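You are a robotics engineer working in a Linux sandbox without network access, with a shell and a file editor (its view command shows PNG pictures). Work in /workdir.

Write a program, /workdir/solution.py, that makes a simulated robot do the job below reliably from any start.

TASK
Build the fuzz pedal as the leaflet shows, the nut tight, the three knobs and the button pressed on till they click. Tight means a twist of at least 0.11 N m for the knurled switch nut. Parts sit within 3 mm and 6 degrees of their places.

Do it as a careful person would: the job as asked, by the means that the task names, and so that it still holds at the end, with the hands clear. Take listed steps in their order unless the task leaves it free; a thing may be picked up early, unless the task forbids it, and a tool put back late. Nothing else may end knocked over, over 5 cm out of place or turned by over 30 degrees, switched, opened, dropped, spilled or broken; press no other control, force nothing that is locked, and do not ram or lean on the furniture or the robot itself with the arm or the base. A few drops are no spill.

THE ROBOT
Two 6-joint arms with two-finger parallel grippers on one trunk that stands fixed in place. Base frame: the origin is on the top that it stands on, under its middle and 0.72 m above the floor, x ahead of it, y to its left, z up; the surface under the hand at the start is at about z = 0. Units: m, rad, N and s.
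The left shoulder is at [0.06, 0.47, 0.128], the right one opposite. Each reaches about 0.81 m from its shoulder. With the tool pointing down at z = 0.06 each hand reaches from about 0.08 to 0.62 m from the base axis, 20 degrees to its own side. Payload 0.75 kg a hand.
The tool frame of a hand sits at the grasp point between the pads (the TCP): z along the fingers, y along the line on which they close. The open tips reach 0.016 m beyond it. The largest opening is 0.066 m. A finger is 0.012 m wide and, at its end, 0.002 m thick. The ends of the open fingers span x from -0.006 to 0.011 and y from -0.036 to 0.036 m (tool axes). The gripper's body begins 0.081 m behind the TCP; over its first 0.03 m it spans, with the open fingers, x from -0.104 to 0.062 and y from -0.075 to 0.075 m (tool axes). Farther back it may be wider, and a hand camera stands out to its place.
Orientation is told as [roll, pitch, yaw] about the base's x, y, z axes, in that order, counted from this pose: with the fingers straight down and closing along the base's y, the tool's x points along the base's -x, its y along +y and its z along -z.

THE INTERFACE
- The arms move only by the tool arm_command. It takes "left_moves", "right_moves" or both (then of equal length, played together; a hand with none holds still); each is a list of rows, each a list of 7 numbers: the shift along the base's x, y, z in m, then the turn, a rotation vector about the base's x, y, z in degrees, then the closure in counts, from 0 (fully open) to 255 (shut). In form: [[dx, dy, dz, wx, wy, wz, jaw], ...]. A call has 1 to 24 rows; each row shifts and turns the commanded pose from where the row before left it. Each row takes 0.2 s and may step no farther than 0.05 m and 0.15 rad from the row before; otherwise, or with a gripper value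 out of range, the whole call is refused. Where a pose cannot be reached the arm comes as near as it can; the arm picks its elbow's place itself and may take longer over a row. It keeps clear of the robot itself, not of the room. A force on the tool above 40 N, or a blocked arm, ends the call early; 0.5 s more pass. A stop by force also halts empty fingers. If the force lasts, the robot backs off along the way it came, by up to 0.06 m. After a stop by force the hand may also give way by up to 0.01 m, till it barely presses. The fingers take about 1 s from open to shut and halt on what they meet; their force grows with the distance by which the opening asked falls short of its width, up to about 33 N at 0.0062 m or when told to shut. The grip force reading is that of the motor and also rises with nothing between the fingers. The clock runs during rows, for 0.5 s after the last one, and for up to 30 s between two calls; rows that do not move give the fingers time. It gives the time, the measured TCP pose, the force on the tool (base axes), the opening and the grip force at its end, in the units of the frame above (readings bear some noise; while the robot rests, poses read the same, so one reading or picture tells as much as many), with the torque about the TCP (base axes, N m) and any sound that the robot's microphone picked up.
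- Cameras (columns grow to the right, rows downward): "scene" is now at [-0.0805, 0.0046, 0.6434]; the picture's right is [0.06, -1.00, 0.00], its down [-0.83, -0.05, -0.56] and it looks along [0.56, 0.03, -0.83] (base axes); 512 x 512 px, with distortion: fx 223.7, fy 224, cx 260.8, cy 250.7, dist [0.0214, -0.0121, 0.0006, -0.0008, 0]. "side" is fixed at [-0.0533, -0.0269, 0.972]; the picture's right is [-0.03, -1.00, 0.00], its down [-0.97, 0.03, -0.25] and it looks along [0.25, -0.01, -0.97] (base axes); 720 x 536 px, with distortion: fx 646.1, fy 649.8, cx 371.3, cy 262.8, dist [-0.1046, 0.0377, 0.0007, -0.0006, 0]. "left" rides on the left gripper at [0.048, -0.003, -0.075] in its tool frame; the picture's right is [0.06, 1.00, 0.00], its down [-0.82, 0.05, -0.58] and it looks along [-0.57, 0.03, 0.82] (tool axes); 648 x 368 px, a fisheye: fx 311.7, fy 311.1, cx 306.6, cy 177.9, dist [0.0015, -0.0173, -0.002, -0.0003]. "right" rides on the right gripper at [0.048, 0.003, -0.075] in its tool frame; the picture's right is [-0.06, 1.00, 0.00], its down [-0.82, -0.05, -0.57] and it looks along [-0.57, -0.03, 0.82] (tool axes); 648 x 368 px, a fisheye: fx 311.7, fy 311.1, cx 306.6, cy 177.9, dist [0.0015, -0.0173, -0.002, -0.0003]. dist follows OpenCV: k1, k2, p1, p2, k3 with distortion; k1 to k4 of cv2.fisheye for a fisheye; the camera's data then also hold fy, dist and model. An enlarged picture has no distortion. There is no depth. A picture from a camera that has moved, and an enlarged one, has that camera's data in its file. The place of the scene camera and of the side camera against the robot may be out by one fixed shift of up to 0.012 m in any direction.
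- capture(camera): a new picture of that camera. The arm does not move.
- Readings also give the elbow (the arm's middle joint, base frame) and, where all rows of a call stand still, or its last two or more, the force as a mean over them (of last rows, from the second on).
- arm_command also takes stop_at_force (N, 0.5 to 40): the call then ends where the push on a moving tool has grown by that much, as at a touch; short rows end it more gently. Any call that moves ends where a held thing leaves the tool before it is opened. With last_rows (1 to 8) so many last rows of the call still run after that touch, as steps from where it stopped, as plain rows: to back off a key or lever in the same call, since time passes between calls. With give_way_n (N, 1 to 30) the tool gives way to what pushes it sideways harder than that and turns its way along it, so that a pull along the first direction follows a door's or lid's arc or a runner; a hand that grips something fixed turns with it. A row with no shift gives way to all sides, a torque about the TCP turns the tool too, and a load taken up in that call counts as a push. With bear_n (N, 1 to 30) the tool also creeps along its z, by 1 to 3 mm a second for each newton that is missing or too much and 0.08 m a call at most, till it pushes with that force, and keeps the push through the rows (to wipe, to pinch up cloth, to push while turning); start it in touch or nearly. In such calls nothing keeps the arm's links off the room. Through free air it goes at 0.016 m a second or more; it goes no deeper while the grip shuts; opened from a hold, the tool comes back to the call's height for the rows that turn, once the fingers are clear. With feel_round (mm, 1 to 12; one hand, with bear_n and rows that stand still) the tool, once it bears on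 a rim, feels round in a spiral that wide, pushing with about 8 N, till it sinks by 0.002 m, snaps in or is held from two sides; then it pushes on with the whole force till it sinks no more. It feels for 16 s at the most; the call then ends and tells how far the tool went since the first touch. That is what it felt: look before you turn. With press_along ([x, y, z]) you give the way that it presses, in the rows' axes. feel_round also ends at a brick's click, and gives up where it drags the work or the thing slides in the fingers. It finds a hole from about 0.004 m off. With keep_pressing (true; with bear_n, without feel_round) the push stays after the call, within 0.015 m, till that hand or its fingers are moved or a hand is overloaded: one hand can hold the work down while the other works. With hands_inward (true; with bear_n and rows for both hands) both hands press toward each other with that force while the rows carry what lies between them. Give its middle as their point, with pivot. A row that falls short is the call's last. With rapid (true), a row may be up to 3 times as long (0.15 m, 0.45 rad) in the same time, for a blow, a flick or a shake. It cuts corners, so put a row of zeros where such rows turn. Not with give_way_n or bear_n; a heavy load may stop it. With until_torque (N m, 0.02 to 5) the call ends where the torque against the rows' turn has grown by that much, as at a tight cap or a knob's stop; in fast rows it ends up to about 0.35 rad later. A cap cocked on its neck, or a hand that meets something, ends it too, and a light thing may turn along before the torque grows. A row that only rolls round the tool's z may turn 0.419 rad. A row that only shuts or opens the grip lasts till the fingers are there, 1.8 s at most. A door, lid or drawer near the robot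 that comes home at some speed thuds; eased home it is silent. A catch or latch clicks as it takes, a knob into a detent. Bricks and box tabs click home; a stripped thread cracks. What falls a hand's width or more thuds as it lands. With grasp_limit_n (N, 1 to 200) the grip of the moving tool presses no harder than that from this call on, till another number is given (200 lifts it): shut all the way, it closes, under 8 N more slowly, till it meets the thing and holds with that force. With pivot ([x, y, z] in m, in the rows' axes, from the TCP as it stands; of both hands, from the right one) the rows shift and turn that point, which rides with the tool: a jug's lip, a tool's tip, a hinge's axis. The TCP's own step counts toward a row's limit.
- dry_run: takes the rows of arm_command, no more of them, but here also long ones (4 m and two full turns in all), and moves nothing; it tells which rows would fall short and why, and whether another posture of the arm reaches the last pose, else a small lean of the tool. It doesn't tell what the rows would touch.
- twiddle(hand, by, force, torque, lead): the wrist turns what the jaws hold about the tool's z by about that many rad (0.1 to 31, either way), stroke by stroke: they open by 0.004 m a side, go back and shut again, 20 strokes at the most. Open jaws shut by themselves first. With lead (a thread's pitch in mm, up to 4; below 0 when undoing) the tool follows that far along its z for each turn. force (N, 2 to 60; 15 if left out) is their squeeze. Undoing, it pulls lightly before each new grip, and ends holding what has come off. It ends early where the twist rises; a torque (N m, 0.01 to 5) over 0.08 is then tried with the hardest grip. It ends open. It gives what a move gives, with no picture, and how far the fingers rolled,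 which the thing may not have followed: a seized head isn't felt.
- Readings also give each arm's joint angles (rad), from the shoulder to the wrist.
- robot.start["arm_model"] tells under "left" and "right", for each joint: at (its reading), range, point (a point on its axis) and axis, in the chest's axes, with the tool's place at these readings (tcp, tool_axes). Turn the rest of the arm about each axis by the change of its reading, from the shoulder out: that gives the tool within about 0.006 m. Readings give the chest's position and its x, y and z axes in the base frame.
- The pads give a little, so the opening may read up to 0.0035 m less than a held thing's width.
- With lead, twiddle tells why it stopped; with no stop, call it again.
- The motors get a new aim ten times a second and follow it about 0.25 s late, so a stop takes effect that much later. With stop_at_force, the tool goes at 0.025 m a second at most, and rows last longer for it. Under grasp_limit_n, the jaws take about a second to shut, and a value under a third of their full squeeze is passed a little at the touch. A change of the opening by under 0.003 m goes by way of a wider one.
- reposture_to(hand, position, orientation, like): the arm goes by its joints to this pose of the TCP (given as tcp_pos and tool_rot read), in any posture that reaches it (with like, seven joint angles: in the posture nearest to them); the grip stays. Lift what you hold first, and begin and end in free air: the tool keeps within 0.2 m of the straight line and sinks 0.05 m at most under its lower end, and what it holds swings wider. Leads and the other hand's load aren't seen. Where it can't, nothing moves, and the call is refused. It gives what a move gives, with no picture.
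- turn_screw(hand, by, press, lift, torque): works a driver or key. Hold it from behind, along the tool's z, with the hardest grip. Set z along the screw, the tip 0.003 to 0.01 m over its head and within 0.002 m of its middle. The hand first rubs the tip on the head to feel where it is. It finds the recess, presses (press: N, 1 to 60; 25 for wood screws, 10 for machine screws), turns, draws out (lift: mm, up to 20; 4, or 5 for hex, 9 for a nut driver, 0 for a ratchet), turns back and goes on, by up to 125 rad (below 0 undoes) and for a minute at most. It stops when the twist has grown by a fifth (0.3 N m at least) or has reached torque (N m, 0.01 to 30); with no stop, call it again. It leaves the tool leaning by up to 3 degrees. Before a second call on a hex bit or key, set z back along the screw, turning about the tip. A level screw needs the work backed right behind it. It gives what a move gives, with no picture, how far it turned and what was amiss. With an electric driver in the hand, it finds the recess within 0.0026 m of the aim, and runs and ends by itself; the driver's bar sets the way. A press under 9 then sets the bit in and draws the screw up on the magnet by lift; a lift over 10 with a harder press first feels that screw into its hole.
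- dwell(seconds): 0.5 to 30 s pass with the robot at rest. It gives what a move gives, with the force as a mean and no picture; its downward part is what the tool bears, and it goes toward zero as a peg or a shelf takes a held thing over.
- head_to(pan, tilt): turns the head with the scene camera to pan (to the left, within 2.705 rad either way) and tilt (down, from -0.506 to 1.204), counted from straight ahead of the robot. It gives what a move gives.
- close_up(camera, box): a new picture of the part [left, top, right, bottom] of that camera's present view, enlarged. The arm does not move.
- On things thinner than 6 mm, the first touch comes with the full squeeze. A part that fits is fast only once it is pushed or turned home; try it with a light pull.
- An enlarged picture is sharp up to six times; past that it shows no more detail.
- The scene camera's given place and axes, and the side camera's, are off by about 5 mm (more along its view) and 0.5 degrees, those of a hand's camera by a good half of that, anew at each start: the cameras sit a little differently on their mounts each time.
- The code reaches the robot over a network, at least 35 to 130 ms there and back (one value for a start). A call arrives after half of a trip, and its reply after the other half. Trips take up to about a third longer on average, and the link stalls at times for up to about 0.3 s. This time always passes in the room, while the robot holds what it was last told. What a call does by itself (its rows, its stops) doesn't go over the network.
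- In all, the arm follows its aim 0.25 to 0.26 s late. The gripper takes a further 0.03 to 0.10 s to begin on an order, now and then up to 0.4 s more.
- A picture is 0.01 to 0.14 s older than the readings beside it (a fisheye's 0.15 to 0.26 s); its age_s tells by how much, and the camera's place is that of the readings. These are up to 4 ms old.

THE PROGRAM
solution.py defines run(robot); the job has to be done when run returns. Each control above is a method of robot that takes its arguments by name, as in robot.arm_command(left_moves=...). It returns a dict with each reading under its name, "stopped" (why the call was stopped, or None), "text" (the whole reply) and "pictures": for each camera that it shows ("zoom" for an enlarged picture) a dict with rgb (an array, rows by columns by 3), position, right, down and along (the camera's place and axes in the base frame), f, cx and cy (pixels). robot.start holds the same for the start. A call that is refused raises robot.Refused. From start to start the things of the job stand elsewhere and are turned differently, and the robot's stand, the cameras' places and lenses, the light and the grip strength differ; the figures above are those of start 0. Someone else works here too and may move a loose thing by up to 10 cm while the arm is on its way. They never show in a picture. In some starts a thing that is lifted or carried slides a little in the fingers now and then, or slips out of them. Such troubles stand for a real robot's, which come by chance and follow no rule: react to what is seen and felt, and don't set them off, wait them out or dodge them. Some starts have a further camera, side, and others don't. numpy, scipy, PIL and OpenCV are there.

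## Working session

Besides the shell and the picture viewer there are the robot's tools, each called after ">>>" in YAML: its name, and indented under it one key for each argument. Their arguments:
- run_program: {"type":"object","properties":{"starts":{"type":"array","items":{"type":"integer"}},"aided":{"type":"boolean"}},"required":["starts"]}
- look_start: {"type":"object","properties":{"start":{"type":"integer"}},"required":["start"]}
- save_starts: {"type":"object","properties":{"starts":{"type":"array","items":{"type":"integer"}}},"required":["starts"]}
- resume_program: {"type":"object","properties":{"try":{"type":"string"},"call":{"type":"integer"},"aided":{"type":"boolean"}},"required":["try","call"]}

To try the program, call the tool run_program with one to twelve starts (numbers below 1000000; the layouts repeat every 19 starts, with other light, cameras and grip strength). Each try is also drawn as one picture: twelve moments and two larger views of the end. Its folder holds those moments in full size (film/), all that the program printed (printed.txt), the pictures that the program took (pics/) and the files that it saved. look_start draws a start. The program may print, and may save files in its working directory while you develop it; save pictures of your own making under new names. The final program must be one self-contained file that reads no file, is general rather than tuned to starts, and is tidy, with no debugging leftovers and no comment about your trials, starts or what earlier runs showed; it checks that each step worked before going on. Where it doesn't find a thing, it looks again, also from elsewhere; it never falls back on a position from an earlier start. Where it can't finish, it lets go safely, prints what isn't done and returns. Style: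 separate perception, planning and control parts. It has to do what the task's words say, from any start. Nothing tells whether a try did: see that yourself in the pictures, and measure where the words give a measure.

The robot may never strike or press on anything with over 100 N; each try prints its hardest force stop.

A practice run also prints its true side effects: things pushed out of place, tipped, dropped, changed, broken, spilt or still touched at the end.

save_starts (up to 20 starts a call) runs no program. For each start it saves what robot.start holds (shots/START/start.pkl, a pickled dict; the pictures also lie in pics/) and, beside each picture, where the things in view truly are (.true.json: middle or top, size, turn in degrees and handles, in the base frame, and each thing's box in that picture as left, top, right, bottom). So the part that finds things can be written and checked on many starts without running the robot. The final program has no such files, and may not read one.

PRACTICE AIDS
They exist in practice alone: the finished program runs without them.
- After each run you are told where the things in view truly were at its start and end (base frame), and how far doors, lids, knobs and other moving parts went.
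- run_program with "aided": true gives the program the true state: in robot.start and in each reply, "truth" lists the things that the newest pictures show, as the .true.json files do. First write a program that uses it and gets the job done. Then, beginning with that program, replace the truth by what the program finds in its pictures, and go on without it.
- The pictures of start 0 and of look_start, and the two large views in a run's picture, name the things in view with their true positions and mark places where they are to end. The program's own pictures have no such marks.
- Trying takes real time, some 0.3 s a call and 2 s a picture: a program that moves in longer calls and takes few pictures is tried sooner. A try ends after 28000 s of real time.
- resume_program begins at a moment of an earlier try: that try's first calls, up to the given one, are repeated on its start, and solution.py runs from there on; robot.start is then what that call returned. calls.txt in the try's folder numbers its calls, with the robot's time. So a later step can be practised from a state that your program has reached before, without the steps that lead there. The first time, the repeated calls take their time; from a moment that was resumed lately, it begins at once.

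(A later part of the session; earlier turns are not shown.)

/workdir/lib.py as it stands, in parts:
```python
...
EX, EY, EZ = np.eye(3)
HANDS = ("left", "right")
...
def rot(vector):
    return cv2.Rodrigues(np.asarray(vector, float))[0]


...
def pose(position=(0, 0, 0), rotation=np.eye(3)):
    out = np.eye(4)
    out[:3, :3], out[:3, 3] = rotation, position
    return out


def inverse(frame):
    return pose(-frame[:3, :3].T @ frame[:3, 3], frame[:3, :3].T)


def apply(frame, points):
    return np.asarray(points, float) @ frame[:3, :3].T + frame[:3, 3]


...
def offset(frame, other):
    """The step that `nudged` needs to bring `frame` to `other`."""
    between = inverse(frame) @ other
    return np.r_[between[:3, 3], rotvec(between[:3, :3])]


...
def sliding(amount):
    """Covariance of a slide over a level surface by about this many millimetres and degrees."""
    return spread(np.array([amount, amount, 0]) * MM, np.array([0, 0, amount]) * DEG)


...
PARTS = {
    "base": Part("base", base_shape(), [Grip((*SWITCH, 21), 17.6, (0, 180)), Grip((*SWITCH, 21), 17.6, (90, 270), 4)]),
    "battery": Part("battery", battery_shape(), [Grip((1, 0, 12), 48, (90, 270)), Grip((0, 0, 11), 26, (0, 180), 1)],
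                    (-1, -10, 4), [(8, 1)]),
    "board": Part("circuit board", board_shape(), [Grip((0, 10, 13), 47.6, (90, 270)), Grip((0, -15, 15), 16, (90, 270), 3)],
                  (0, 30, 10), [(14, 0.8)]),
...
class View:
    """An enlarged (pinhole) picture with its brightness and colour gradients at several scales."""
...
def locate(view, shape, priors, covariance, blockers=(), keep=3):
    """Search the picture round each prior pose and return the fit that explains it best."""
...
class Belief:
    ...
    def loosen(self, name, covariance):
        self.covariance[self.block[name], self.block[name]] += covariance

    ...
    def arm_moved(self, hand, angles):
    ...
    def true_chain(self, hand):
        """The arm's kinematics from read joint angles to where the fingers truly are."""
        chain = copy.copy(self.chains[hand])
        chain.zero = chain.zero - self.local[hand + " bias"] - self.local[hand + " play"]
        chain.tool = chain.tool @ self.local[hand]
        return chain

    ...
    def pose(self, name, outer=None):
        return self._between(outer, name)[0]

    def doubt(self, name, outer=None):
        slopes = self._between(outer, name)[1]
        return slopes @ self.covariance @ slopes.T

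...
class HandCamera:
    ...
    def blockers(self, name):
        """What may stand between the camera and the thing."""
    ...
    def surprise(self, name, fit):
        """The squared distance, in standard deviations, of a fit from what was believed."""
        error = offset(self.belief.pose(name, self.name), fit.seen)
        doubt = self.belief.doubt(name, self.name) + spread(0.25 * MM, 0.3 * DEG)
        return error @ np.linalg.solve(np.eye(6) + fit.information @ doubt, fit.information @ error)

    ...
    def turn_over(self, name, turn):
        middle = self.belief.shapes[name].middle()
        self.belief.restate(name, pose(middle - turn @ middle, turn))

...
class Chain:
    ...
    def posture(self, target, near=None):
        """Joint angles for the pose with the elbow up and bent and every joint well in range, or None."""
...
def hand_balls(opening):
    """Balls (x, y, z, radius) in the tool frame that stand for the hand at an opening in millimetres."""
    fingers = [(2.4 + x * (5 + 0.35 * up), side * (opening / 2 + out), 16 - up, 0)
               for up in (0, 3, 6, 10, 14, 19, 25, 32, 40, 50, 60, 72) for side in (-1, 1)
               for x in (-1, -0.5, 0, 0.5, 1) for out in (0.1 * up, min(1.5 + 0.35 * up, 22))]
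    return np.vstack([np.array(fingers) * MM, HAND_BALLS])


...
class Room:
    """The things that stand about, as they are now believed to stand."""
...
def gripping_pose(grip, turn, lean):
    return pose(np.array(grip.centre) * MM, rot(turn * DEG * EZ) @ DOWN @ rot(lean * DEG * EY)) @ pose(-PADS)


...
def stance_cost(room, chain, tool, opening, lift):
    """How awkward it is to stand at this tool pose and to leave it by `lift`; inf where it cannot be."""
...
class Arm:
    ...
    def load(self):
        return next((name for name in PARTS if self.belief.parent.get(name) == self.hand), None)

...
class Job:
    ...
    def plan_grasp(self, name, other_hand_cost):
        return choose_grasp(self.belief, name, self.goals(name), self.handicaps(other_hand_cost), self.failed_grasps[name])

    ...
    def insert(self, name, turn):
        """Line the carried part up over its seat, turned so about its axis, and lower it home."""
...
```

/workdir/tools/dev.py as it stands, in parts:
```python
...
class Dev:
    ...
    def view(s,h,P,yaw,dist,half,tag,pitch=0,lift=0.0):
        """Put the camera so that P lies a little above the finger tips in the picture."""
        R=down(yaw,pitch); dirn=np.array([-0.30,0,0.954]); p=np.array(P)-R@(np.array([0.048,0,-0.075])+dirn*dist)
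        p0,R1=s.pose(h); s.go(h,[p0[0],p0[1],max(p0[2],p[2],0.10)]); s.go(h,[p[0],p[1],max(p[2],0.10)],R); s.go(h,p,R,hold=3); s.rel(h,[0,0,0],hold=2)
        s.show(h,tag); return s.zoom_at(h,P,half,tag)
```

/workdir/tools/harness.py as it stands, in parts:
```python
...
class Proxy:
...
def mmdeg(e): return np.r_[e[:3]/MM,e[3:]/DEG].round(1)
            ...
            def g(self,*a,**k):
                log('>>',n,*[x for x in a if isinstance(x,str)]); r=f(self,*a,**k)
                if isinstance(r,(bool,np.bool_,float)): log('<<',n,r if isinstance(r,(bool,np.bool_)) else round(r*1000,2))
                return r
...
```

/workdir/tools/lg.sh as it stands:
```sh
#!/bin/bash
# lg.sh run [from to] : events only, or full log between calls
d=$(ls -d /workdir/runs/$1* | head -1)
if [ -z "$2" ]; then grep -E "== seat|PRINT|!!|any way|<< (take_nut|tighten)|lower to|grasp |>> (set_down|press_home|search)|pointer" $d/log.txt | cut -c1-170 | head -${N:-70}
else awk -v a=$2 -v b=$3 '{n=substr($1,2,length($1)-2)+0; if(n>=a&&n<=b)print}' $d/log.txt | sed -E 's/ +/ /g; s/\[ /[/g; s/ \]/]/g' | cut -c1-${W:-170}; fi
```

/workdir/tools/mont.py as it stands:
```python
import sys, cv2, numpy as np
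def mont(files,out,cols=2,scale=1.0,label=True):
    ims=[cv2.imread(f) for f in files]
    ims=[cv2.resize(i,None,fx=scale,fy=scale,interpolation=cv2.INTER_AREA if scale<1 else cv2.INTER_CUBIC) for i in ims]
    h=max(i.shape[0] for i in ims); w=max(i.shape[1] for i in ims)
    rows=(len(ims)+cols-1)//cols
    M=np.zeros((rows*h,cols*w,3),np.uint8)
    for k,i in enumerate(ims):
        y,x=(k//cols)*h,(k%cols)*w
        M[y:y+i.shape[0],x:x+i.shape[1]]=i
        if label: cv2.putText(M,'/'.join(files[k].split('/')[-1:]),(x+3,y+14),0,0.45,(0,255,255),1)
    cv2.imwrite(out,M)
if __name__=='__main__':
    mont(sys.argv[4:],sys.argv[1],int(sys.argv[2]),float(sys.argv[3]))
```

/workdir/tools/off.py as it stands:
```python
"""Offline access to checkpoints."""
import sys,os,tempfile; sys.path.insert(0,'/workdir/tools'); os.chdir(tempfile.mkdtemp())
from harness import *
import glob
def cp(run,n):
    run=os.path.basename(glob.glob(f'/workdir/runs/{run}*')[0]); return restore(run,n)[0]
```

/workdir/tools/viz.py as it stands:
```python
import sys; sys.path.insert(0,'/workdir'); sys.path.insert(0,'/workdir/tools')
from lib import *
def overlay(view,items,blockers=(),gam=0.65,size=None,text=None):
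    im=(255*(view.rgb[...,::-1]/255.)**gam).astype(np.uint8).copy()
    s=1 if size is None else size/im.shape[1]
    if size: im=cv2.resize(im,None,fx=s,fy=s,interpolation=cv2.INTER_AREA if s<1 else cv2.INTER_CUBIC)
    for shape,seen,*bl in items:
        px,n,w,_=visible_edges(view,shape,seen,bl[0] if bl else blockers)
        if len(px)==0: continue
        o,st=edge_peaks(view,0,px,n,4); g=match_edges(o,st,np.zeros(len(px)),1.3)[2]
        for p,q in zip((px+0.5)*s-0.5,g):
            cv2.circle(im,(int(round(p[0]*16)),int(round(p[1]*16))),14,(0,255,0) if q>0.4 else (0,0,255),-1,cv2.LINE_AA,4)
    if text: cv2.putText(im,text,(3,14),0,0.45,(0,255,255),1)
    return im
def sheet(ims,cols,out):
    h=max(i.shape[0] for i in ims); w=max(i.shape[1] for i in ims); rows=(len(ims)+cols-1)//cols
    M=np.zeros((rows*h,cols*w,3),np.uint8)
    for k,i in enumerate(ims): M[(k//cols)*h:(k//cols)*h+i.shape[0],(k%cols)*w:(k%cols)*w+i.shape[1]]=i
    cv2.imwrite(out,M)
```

```bash
cd /workdir && ls runs/041_start47/pics | grep -E "^50[5-8]"; python3 tools/mont.py v/a.jpg 3 0.9 runs/041_start47/pics/507_zoom.png runs/041_start47/ov/507.jpg runs/041_start47/pics/539_zoom.png; W=200 tools/lg.sh 041_start47 556 600 | grep -vE "^\[[0-9]+\] t=" | head -30; grep -ah "pointer" runs/04[01]*/log.txt | awk '{print $NF}' | tr -d ']' | sort -n | tr '\n' ' '; W=200 tools/lg.sh 041_start48 525 560 | grep -vE "^\[[0-9]+\] t="
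```

```text
[558] fit shell 0.67 101 chi 24 f349 innov [-5.1 -5. 2.9 -8.2 5.9 0.6] sd [18.4 18.7 11.8 2.6 3. 5.2] 0.5s
[559] fit switch 0.86 20 chi 60 f1555 innov [-2.7 -0.7 -2.2 1.6 -1.6 -2.] sd [1.3 0.5 0.7 0.7 0.3 1.8] 0.1s
[562] fit shell 0.71 179 chi 20 f342 innov [-30.3 -26.5 -3.9 -1.2 1.4 -1.5] sd [14.5 14.4 14.1 2.5 2.7 3.4] 0.4s
[563] fit switch 0.61 28 chi 1 f1171 innov [0.1 -0.1 0.3 0.1 -0.3 -0.] sd [1.3 0.5 0.6 0.3 0.2 1.8] 0.3s
[572] survey base [-19 21 0] battery [-20 18 -2] board [-19 19 -1] shell [-19 19 -1] washer [-19 21 -1] nut [-19 21 -1] red [-16 18 -1] cream [-21 19 0] blue [-23 19 0] button [-21 17 -1] 2.2s
[572] == step red t=816
[572] >> pick red
[572] grasp red ('right', 'cost 1.9 open 31 z in part', array([-0.34, 0. , -0.94]), 'cam side', array([1., -0.])) 5.3s
[574] >> recognise red
[575] level red 0.88 83 merit 74 tilt 1
[575] fit red 0.88 83 chi 15 f1158 innov [-5.7 1.3 0.4 5.3 29.9 0.6] sd [5.4 5.6 5.4 8. 8.1 4.3] 1.2s
[575] colour red red
[575] pointer [-0.3 1.98]
[575] << recognise True
[575] grasp red ('right', 'cost 0.8 open 31 z in part', array([0.17, 0.04, -0.98]), 'cam side', array([-1., 0.])) 2.3s
[578] fit red 0.87 127 chi 3 f1641 innov [0.9 -0.2 0.5 0.3 -1. -0.4] sd [1.3 2. 1.2 0.6 0.5 7.] 0.3s
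[581] fit red 0.90 130 chi 0 f1727 innov [0.2 -0.3 -0.2 0.1 0. -0.4] sd [1.1 1.5 1.1 1.5 1.5 1.6] 0.2s
[587] == step red t=858
[587] >> deliver red
[588] fit red 0.84 103 chi 0 f1677 innov [0.7 -0.2 -0.2 0.1 0.6 -0.5] sd [1.3 1.6 1.4 3.4 3.4 3.4] 0.4s
[588] >> insert red
[590] fit shell 0.79 149 chi 1 f556 innov [-1.1 -0. -1.1 -0.2 0.4 -0.2] sd [2.2 2.2 1.6 0.5 0.4 1.1] 0.2s
[591] fit board 0.79 18 chi 1 f1492 innov [-1.6 -0. -0.2 -0.2 -0.3 1.5] sd [2.4 1.2 0.6 0.3 0.2 2.] 0.2s
[592] fit red 0.81 100 chi 0 f1739 innov [-0.1 0. 0.2 0.2 -0. 0.5] sd [0.5 0.5 0.6 1.5 1.5 1.6] 0.1s
[593] lower from [0.6 -0.4 17.2 0.1 -0.2 -0.5]
[594] lower to 15.0 [0.5 0.3 15. 0. -0.1 0.3]
[595] fit shell 0.78 129 chi 1 f547 innov [-0.8 -0.1 -0.8 -0.2 0.1 -0.] sd [1.8 1.3 1.1 0.2 0.3 1.1] 0.2s
[596] fit board 0.83 12 chi 0 f1710 innov [0.2 -0.1 0.2 -0.1 -0.1 0.] sd [0.7 0.5 0.5 0.2 0.2 0.5] 0.1s
[597] fit red 0.75 92 chi 0 f1741 innov [0. -0. -0. -0. -0.1 -0.1] sd [0.5 0.5 0.6 1.5 1.5 1.6] 0.2s
[598] lined up red True [-0.9 -0.4 15. -0. 0.2 0.3] true [-0. -1. 16. 0. 0. 0.] tilt 1
    0.12 0.15 0.15 0.37 0.46 0.88 1.16 1.25 1.32 1.37 1.41 1.44 1.44 1.46 1.47 1.49 1.54 1.58 1.65 1.68 1.71 1.72 1.73 1.75 1.77 1.79 1.85 1.92 1.93 1.94 1.98 2.03 2.04 2.06 2.18 2.27 [529] fit shell 0.83 137 chi 3 f510 innov [1.5 -0.1 -0.1 0.2 0.1 -1.6] sd [1.8 1.6 0.9 0.2 0.3 1.1] 0.5s
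[530] fit switch 0.77 30 chi 2 f1729 innov [-0.2 0.1 0.8 -0.1 0.2 0.] sd [1.4 0.5 0.5 0.2 0.2 1.9] 0.1s
[530] == step red t=760
[530] >> pick red
[530] grasp red ('right', 'cost 0.6 open 31 z in part', array([0., 0., -1.]), 'cam side', array([-0.7, -0.7])) 1.3s
[532] >> recognise red
[533] level red 0.84 82 merit 69 tilt 1
[533] fit red 0.84 81 chi 1 f1244 innov [4.5 2.9 -0.9 2.8 1.2 0.2] sd [6.6 5.8 4.3 8. 8. 4.] 1.3s
[533] colour red red
[533] pointer [-0.8 2.04]
[533] << recognise True
[533] grasp red ('right', 'cost 0.5 open 31 z in part', array([0., 0., -1.]), 'cam side', array([-1. , -0.3])) 1.2s
[535] fit red 0.01 1 chi 10 f1633 innov [4.3 1. 0.8 0.2 -0.7 -0.6] sd [1.3 1.9 1.1 0.5 0.4 6.4] 0.3s
[535] >> recognise red
[536] level red 0.01 1 merit -78 tilt 1
[536] fit red 0.01 1 chi 12 f1632 innov [4.5 1.5 0.8 0.3 -0.7 0.3] sd [1.3 1.9 1.1 0.5 0.4 6.4] 0.1s
[537] any way red 0.00 tilt 2 2.9s
[537] << recognise False
[537] !! trouble Trouble('the red knob is not where it was seen')
[537] PRINT the red knob is not where it was seen
[537] >> recover
[549] survey base [2 0 0] battery [1 -1 -2] board [1 0 -1] shell [1 0 -1] washer [2 0 -1] nut [2 0 -1] red [-2 -1 0] cream [-3 -1 0] blue [0 -1 0] button [0 -1 -1] 3.9s
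[549] == step red t=786
[549] >> pick red
[549] grasp red ('right', 'cost 0.5 open 31 z in part', array([0., 0., -1.]), 'cam side', array([-1. , -0.3])) 1.8s
[550] >> recognise red
[551] level red 0.87 86 merit 76 tilt 1
[551] fit red 0.87 86 chi 0 f1289 innov [2.3 1.3 0.1 3.1 1.8 0.1] sd [5.7 5.6 4.4 8. 8. 4.] 1.5s
[551] colour red red
[551] pointer [-0.82 1.58]
[551] << recognise True
[551] grasp red ('right', 'cost 0.5 open 31 z in part', array([0., 0., -1.]), 'cam side', array([-0.7, -0.7])) 0.8s
[553] fit red 0.87 123 chi 1 f1626 innov [0.7 0. -0.3 0.2 0.1 -0.] sd [1.4 1.9 1. 0.5 0.4 6.4] 0.3s
[556] fit red 0.81 114 chi 0 f1538 innov [0.1 -0.5 0.1 -0. 0.1 0.] sd [0.7 1.6 0.9 1.5 1.5 1.6] 0.2s
[559] == step red t=809
[559] >> deliver red
[560] fit red 0.86 106 chi 0 f1597 innov [-0.3 0.3 -0. -0.2 -0.1 0.1] sd [1.2 1.3 1.2 3.4 3.4 3.4] 0.2s
[560] >> insert red[ WARN:0@0.017] global loadsave.cpp:275 findDecoder imread_('runs/041_start47/pics/507_zoom.png'): can't open/read file: check file path/integrity
[ WARN:0@0.024] global loadsave.cpp:275 findDecoder imread_('runs/041_start47/pics/539_zoom.png'): can't open/read file: check file path/integrity
Traceback (most recent call last):
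  File "/workdir/tools/mont.py", line 14, in <module>
    mont(sys.argv[4:],sys.argv[1],int(sys.argv[2]),float(sys.argv[3]))
    ~~~~^^^^^^^^^^^^^^^^^^^^^^^^^^^^^^^^^^^^^^^^^^^^^^^^^^^^^^^^^^^^^^
  File "/workdir/tools/mont.py", line 4, in mont
    ims=[cv2.resize(i,None,fx=scale,fy=scale,interpolation=cv2.INTER_AREA if scale<1 else cv2.INTER_CUBIC) for i in ims]
         ~~~~~~~~~~^^^^^^^^^^^^^^^^^^^^^^^^^^^^^^^^^^^^^^^^^^^^^^^^^^^^^^^^^^^^^^^^^^^^^^^^^^^^^^^^^^^^^^^
cv2.error: OpenCV(4.12.0) /io/opencv/modules/imgproc/src/resize.cpp:4208: error: (-215:Assertion failed) !ssize.empty() in function 'resize'
```

View /workdir/v/a.jpg

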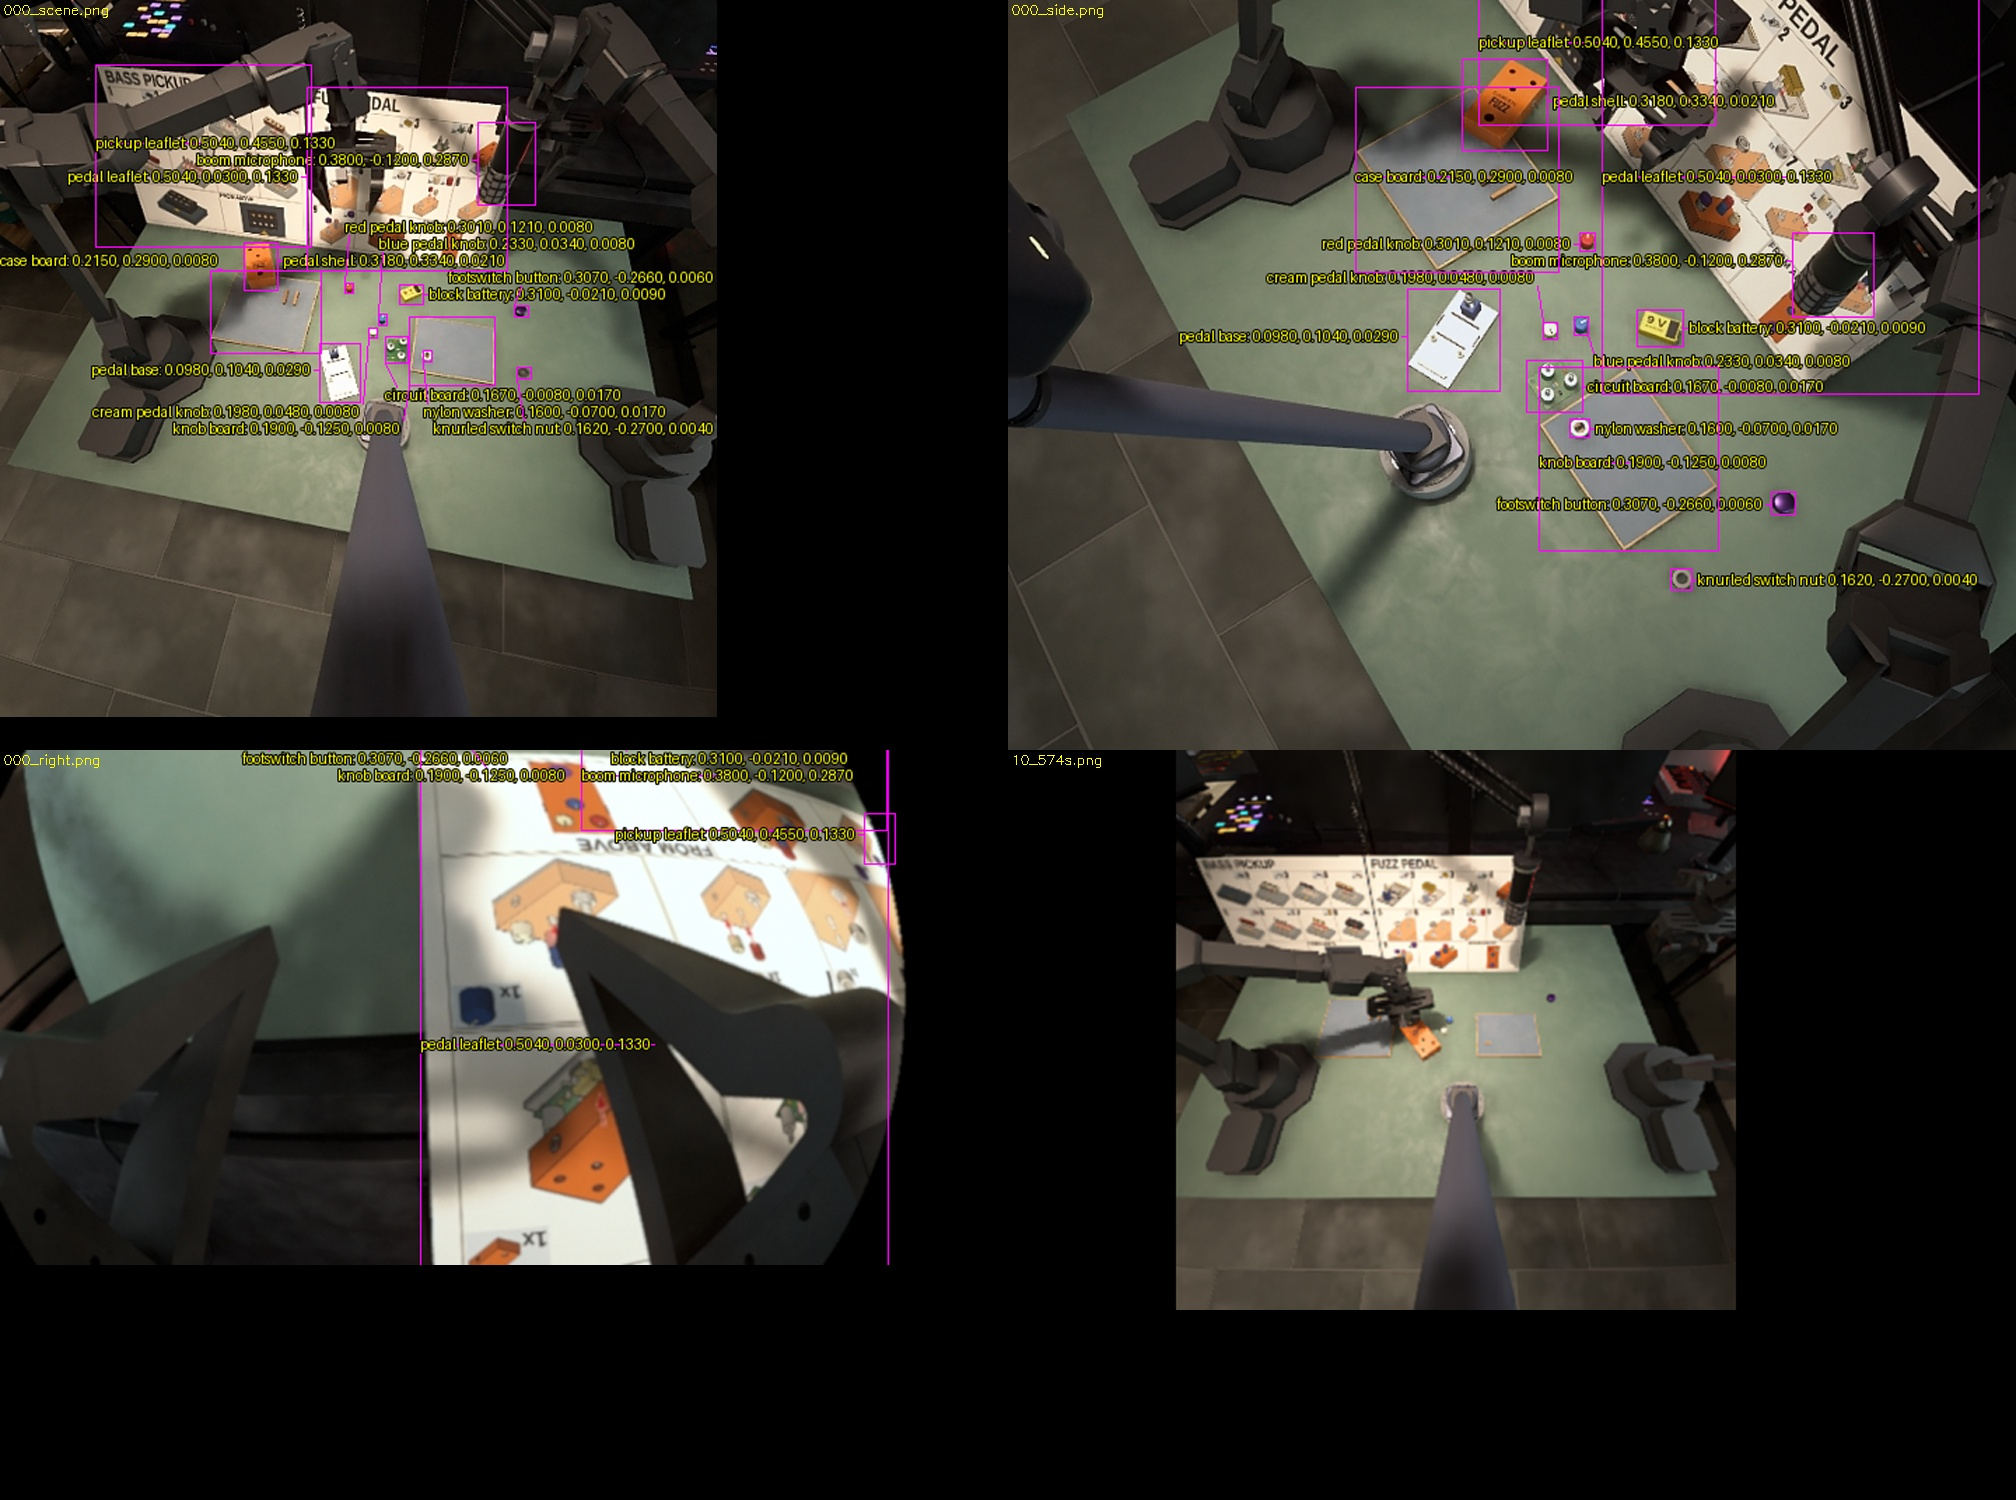

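```bash
cd /workdir && rm v/a.jpg; ls runs/041_start47/pics | tail -3; python3 tools/mont.py v/a.jpg 3 0.7 runs/041_start47/ov/{507,539,575}.jpg runs/041_start48/ov/{533,535,551}.jpg; grep -a -B12 "pointer .* 0\.\(15\|37\|46\|88\)" runs/04[01]*/log.txt | grep -a "pointer\|level" | cut -c1-120
```

```text
755_zoom.png
756_zoom.json
756_zoom.png
runs/040_start31/log.txt-[624]    level blue 0.78 77 merit 60 tilt 0
runs/040_start31/log.txt:[624]    pointer [-1.7   0.88]
runs/040_start38/log.txt-[672]    level blue 0.78 78 merit 61 tilt 0
runs/040_start38/log.txt:[672]    pointer [1.79 0.46]
runs/040_start40/log.txt-[610]    level blue 0.70 70 merit 46 tilt 1
runs/040_start40/log.txt:[611]    pointer [2.61 0.37]
runs/041_start47/log.txt-[523]    level red 0.86 70 merit 61 tilt 0
runs/041_start47/log.txt:[523]    pointer [-0.33  0.15]
runs/041_start48/log.txt-[625]    level blue 0.74 74 merit 54 tilt 1
runs/041_start48/log.txt:[625]    pointer [-0.87  0.15]
```

View /workdir/v/a.jpg

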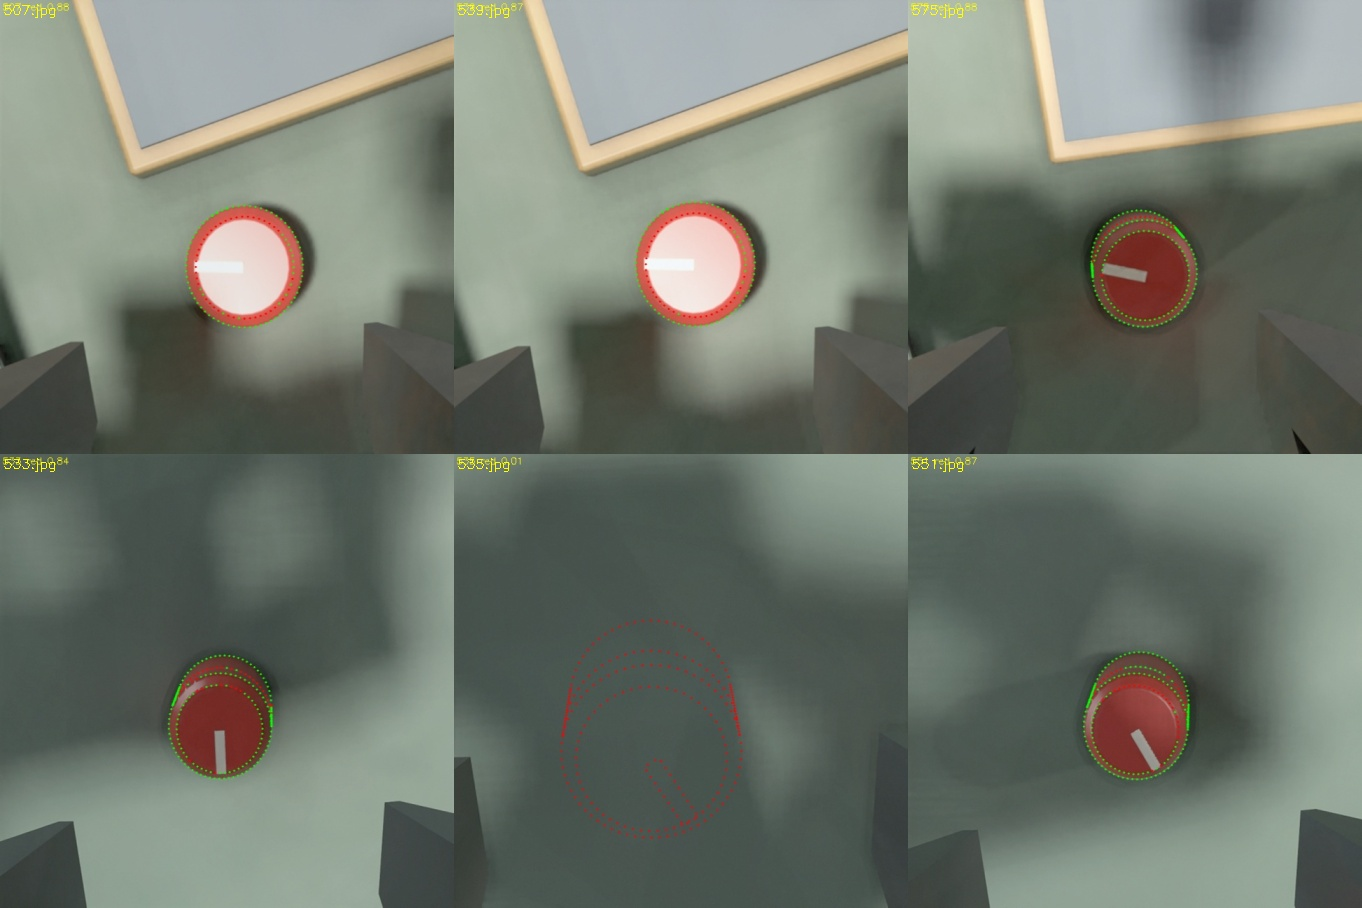

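```bash
cd /workdir && python3 tools/mont.py v/a.jpg 3 0.7 runs/041_start47/ov/{558,562}.jpg runs/041_start48/ov/625.jpg runs/040_start38/ov/672.jpg runs/040_start40/ov/61[01]*.jpg;  W=200 tools/lg.sh 041_start48 622 650 | grep -vE "^\[[0-9]+\] t=" | head -14; W=200 tools/lg.sh 041_start46 126 137 | grep -vE "^\[[0-9]+\] t="
```

```text
[622] fit cream 0.81 105 chi 1 f1585 innov [0. 0.8 -0. -0.1 0.5 -0.1] sd [1.3 1.2 1.2 1.6 1.6 1.6] 0.1s
[622] == seat cream clicked True [1.2 -0.3 0.6 0.1 -0.1 -0.3] true [1.2 0.3 1. 0. 0. 0.] tilt 0 True
[622] == step blue t=905
[622] >> pick blue
[622] grasp blue ('right', 'cost 1.3 open 31 z in part', array([0., 0., -1.]), 'cam side', array([-0.3, -1.])) 1.3s
[624] >> recognise blue
[625] level blue 0.74 74 merit 54 tilt 1
[625] fit blue 0.74 74 chi 1 f1477 innov [0.5 1. -1.7 -3.7 -2.5 -0.] sd [4.6 4.7 4. 8. 8. 4.] 0.3s
[625] colour blue blue
[625] pointer [-0.87 0.15]
[625] << recognise True
[625] grasp blue ('right', 'cost 1.3 open 31 z in part', array([0., 0., -1.]), 'cam side', array([-0.8, -0.7])) 2.1s
[627] fit blue 0.78 111 chi 8 f1630 innov [0.9 -0.4 0.7 0.9 0.7 0.8] sd [1.5 1.5 1. 0.4 0.4 6.4] 0.3s
[630] fit blue 0.86 119 chi 0 f1541 innov [0.2 0.1 0.3 0.5 0.4 0.3] sd [1.2 1.3 1. 1.5 1.5 1.6] 0.3s
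[127] push 7.3
[127] lower to HELD -8.0 [0.8 0. 1.7 0.4 -0.1 -0.]
[128] fit board 0.68 208 chi 1 f835 innov [-0. -0.3 0.4 -0.7 0.4 0.2] sd [0.5 0.5 0.6 1.5 1.5 1.5] 0.8s
[132] fit base 0.73 58 chi 2 f846 innov [1. -0.4 -0.3 -0. 0.5 0.5] sd [1.6 1.8 1. 0.3 0.3 1.1] 0.3s
[133] fit board 0.71 231 chi 2 f1068 innov [-1.4 0. -0.4 0. 0.6 -0.2] sd [1. 1.3 1.1 1.5 1.5 1.5] 1.8s
[133] PRINT the circuit board does not sit right; taking it up again
[133] == seat board clicked False [-0.3 -0. 1.8 -0.2 0.3 -0.2] true [0. 1. 1. 0. 0. 0.] tilt 0 False
[133] == step board t=230
[133] >> pick board
[133] grasp board ('right', 'cost 0.2 open 62 z in part', array([0., 0., -1.]), 'cam side', array([0., -1.])) 0.1s
[136] fit board 0.81 248 chi 1 f1368 innov [0.3 0.3 -1.3 0.2 -0.3 -0.1] sd [1.8 2.1 1.3 0.5 0.4 0.5] 0.4s
[136] == step shell t=242
[136] >> pick shell
[136] grasp shell ('left', 'cost 0.9 open 66 z in part', array([0., 0., -1.]), 'cam side', array([0.9, 0.4])) 0.1s
```

View /workdir/v/a.jpg

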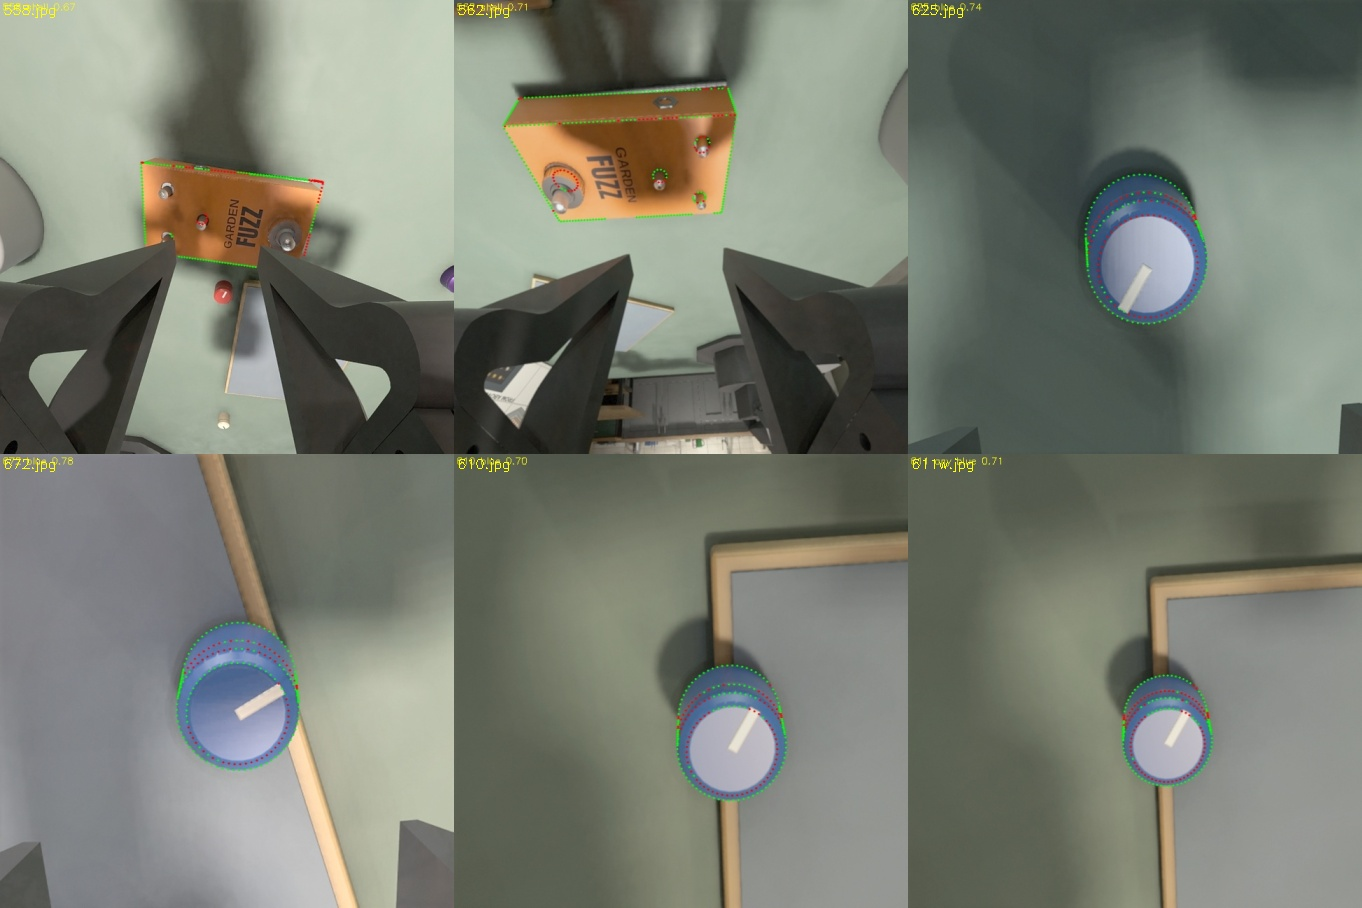

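```bash
cd /workdir && sed -n '1,6p;555,562p' runs/041_start47/calls.txt | cut -c1-150; ls runs/041_start47/pics | grep png | sed -n '1,12p' | tr '\n' ' '; ls runs/041_start47/pics | grep -c zoom.png; grep -c close_up runs/041_start47/calls.txt; ls runs/041_start47/cp_* | tr '\n' ' ' | sed 's/runs.041_start47.//g'
```

```text
1 1.2 s head_to
2 1.3 s capture
3 1.4 s close_up
4 3.8 s arm_command
5 6.2 s arm_command
6 8.7 s arm_command
555 793.5 s close_up
556 797.6 s arm_command
557 801.7 s arm_command
558 801.8 s close_up
559 802.5 s close_up
560 806.9 s arm_command
561 811.2 s arm_command
562 811.4 s close_up
000_left.png 000_right.png 000_scene.png 000_side.png 002_scene.png 003_zoom.png 014_scene.png 015_zoom.png 016_zoom.png 017_zoom.png 018_zoom.png 019_zoom.png 271
271
cp_0.pkl cp_106.pkl cp_117.pkl cp_139.pkl cp_149.pkl cp_182.pkl cp_193.pkl cp_21.pkl cp_217.pkl cp_227.pkl cp_268.pkl cp_37.pkl cp_503.pkl cp_51.pkl cp_520.pkl cp_536.pkl cp_555.pkl cp_572.pkl cp_587.pkl cp_610.pkl cp_620.pkl cp_644.pkl cp_654.pkl cp_67.pkl cp_673.pkl cp_685.pkl cp_74.pkl cp_86.pkl 
```

```bash
cd /workdir && cat >> tools/off.py <<'E'
import json
def pic(run,n):
    d=glob.glob(f'/workdir/runs/{run}*')[0]
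    k=sum('close_up' in l for l in open(d+'/calls.txt').read().split('\n')[:n])
    f=sorted(glob.glob(d+'/pics/*_zoom.json'))[k-1]; j=json.load(open(f)); j['rgb']=cv2.imread(f[:-4]+'png')[...,::-1].copy(); return View(j)
def stand(job,view):
    """put the nearer arm where the view was taken"""
    B=job.belief; best=None
    for h,a in job.arms.items():
        T=view.frame@inverse(a.camera.mount); q=a.chain.posture(T)
        if q is None: continue
        yield h,q
E
cat > /tmp/t1.py <<'E'
import sys; sys.path.insert(0,'/workdir/tools')
from off import *
import harness
v=pic('041_start47',558)
job=cp('041_start47',555); B=job.belief
h,q=[e for e in stand(job,v) if e[0]=='left'][0]; B.arm_moved(h,q); cam=job.arms[h].camera
B.loosen('base',sliding(1))
prior=B.pose('shell',cam.name); cov=1.5*B.doubt('shell',cam.name)
for keep in (3,6,12,24):
    t=time.time(); f=locate(v,B.shapes['shell'],[prior],cov,cam.blockers('shell'),keep=keep)
    print(keep,round(f.score,2),round(f.support),round(cam.surprise('shell',f)),mmdeg(offset(prior,f.seen)),round(time.time()-t,1))
# upside-down knob plan
job=cp('041_start47',503); B=job.belief; job.arm=job.arms['right']
job.arm.camera.turn_over('red',rot(np.pi*EX)); print(B.pose('red').round(3))
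goals=job.goals('red'); print(len(goals),[round(g.cost,1) for g in goals][:20])
room=Room(B,['red']); 
for hand in HANDS:
  ch=B.true_chain(hand)
  for lean in (135,-135):
    print(hand,lean,[round(stance_cost(room,ch,B.pose('red')@gripping_pose(PARTS['red'].grips[0],t,lean),31,0.03*EZ),1) for t in range(0,360,45)])
T=B.pose('red')@gripping_pose(PARTS['red'].grips[0],0,135); b=hand_balls(31); z=apply(T,b[:,:3])[:,2]-b[:,3]; print(b[np.argsort(z)[:5]]*1000,np.sort(z)[:5]*1000)
T=B.pose('red')@gripping_pose(PARTS['red'].grips[0],0,-135); z=apply(T,b[:,:3])[:,2]-b[:,3]; print(b[np.argsort(z)[:5]]*1000,np.sort(z)[:5]*1000)
print(job.plan_grasp('red',0.2))
E
python3 /tmp/t1.py
```

```text
3 0.84 146 2 [-4.2 -3.7  0.7 -2.8 -0.8 -2.2] 0.3
6 0.84 146 2 [-4.2 -3.7  0.7 -2.8 -0.8 -2.2] 0.3
12 0.84 146 2 [-4.2 -3.7  0.7 -2.8 -0.8 -2.2] 0.4
24 0.84 146 2 [-4.2 -3.7  0.7 -2.8 -0.8 -2.2] 0.8
[[ 0.88 -0.02  0.48  0.2 ]
 [ 0.03 -1.   -0.09 -0.05]
 [ 0.48  0.09 -0.87  0.01]
 [ 0.    0.    0.    1.  ]]
48 [np.float64(7.5), np.float64(7.5), np.float64(7.5), np.float64(7.5), np.float64(7.5), np.float64(7.5), np.float64(7.5), np.float64(7.5), np.float64(12.5), np.float64(12.5), np.float64(12.5), np.float64(12.5), np.float64(12.5), np.float64(12.5), np.float64(12.5), np.float64(12.5), np.float64(12.5), np.float64(12.5), np.float64(12.5), np.float64(12.5)]
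left 135 [np.float64(7.1), inf, inf, inf, inf, inf, inf, inf]
left -135 [inf, inf, inf, inf, np.float64(7.3), inf, inf, inf]
right 135 [np.float64(3.8), np.float64(22.4), inf, inf, inf, inf, inf, inf]
right -135 [inf, inf, inf, inf, np.float64(3.6), np.float64(22.3), inf, inf]
[[  7.4 -17.   16.    0. ]
 [  7.4 -15.5  16.    0. ]
 [  4.9 -17.   16.    0. ]
 [  4.9 -15.5  16.    0. ]
 [  2.4 -17.   16.    0. ]] [-2.2  -2.06 -1.51 -1.38 -0.83]
[[ -72.     0.  -118.    38. ]
 [ -27.8  -37.5  -56.     0. ]
 [ -23.6  -37.5  -44.     0. ]
 [ -27.8  -22.7  -56.     0. ]
 [ -20.1  -34.5  -34.     0. ]] [-68.43  -8.51  -7.77  -7.15  -6.88]
None
```

```bash
cd /workdir && grep -aH "PRINT.*\(left the fingers\|slipping\|shifted in\)" runs/*/log.txt | sed 's/runs\///; s/\/log.txt//' | cut -c1-110 | head -30; echo; grep -aH "thud\|leaves the\|left the tool\|slipped" runs/*/log.txt | sed 's/runs\///; s/\/log.txt//; s/ p \[.*Tz//' | cut -c1-170 | head -20; for d in runs/0[234]*; do [ -f $d/log.txt ] && echo -n "$(basename $d):$(grep -ac '>> deliver' $d/log.txt) "; done
```

```text
022_start7:[300] PRINT the washer has shifted in the fingers; trying again
028_start7:[69] PRINT the circuit board has left the fingers
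030_start6:[77] PRINT the base is slipping
030_start6:[78] PRINT the base has left the fingers
030_start6:[202] PRINT the circuit board has shifted in the fingers
031_start4:[644] PRINT the button has shifted in the fingers
032_start7:[125] PRINT the shell has left the fingers
033_start16:[66] PRINT the battery has left the fingers
033_start7:[70] PRINT the circuit board has left the fingers
035_start18:[100] PRINT the circuit board has left the fingers
037_start33:[96] PRINT the circuit board has left the fingers

028_start7:[68] t=105  l 7 [ 1.3  0.  49.1]  -0.02 w 0.0 25.7 stopped in row 7 (left hand): the held thing left the tool; the commanded pose is now the measured one stopp
028_start7:[68] !! trouble Trouble('the left hand was stopped in row 7 (left hand): the held thing left the tool; the commanded pose is now the measured one')
028_start7:[68] PRINT the left hand was stopped in row 7 (left hand): the held thing left the tool; the commanded pose is now the measured one; trying again
028_start7:[356] t=481  l 5 [-0.  0. -0.] {'bear_n': 14, 'keep_pressing': True} 0.03 w 0.2 25.5 stopped in row 5 (left hand): the held thing left the tool; the commanded 
031_start5:[315] t=412  l 14 [-0.  0.  0.] {'bear_n': 3} -0.04 w 0.2 0.0 stopped in row 5 (left hand): the held thing left the tool; the commanded pose is now the measure
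031_start5:[458] t=598  l 5 [ 0. -0.  0.] {'bear_n': 16, 'keep_pressing': True} 0.0 w 0.2 25.4 stopped in row 5 (left hand): the held thing left the tool; the commanded p
031_start5:[477] t=620  l 5 [ 0. -0.  0.] {'bear_n': 16, 'keep_pressing': True} 0.0 w 0.2 25.5 stopped in row 4 (left hand): the held thing left the tool; the commanded p
031_start5:[492] t=638  l 5 [ 0. -0.  0.] {'bear_n': 16, 'keep_pressing': True} 0.04 w 0.0 25.8 stopped in row 5 (left hand): the held thing left the tool; the commanded 
031_start5:[507] t=656  l 5 [ 0. -0.  0.] {'bear_n': 16, 'keep_pressing': True} -0.02 w 0.0 25.7 stopped in row 5 (left hand): the held thing left the tool; the commanded
031_start5:[523] t=676  l 5 [ 0. -0.  0.] {'bear_n': 16, 'keep_pressing': True} 0.01 w 0.0 25.8 stopped in row 5 (left hand): the held thing left the tool; the commanded 
031_start5:[555] t=714  l 5 [ 0. -0.  0.] {'bear_n': 16, 'keep_pressing': True} 0.01 w 0.0 25.6 stopped in row 5 (left hand): the held thing left the tool; the commanded 
031_start5:[571] t=733  l 5 [ 0. -0.  0.] {'bear_n': 16, 'keep_pressing': True} 0.01 w 0.0 25.9 stopped in row 1 (left hand): the held thing left the tool; the commanded 
031_start5:[588] t=753  l 5 [ 0. -0.  0.] {'bear_n': 16, 'keep_pressing': True} 0.01 w 0.0 25.8 stopped in row 1 (left hand): the held thing left the tool; the commanded 
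031_start5:[606] t=774  l 5 [ 0. -0.  0.] {'bear_n': 16, 'keep_pressing': True} -0.05 w 0.0 25.4 stopped in row 1 (left hand): the held thing left the tool; the commanded
031_start5:[623] t=796  l 5 [ 0. -0.  0.] {'bear_n': 16, 'keep_pressing': True} -0.02 w 0.0 26.4 stopped in row 5 (left hand): the held thing left the tool; the commanded
031_start5:[637] t=812  l 5 [ 0. -0. -0.] {'bear_n': 16, 'keep_pressing': True} -0.03 w 0.2 25.7 stopped in row 5 (left hand): the held thing left the tool; the commanded
031_start5:[654] t=833  l 5 [-0. -0.  0.] {'bear_n': 16, 'keep_pressing': True} -0.04 w 0.1 25.9 stopped in row 5 (left hand): the held thing left the tool; the commanded
031_start5:[670] t=852  l 5 [ 0. -0. -0.] {'bear_n': 16, 'keep_pressing': True} 0.0 w 0.1 26.2 stopped in row 5 (left hand): the held thing left the tool; the commanded p
031_start5:[671] t=852  l 3 [0. 0. 0.] {'bear_n': 2} -0.06 w 0.1 26.0 stopped in row 1 (left hand): the held thing left the tool; the commanded pose is now the measured o
031_start5:[686] t=870  l 5 [ 0. -0.  0.] {'bear_n': 16, 'keep_pressing': True} -0.01 w 0.0 25.3 stopped in row 5 (left hand): the held thing left the tool; the commanded
020_start7:0 021_start10:0 021_start11:0 021_start12:0 021_start13:0 021_start14:0 021_start15:0 021_start16:0 021_start17:0 021_start4:0 021_start5:0 021_start6:0 021_start9:0 022_start7:10 023_start7:0 024_start7:0 025_start7:0 026_start7:0 027_start7:0 028_start4:2 028_start7:5 029_start7:1 030_start1:7 030_start3:0 030_start4:5 030_start6:14 031_start0:9 031_start1:11 031_start2:7 031_start3:11 031_start4:13 031_start5:10 031_start8:11 031_start9:6 032_start10:10 032_start12:3 032_start14:2 032_start15:0 032_start16:0 032_start7:6 033_start11:1 033_start12:9 033_start14:8 033_start15:7 033_start16:7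 033_start7:6 034_start7:0 035_start11:10 035_start13:6 035_start16:10 035_start17:9 035_start18:10 036_start13:0 037_start25:4 037_start31:8 037_start32:11 037_start33:10 037_start34:10 037_start36:12 039_start10:0 039_start12:0 039_start13:0 039_start14:0 039_start17:0 039_start27:0 039_start31:0 039_start8:0 040_start25:10 040_start31:13 040_start38:12 040_start39:11 040_start40:11 040_start41:10 041_start42:11 041_start43:10 041_start45:11 041_start46:10 041_start47:10 041_start48:12 
```

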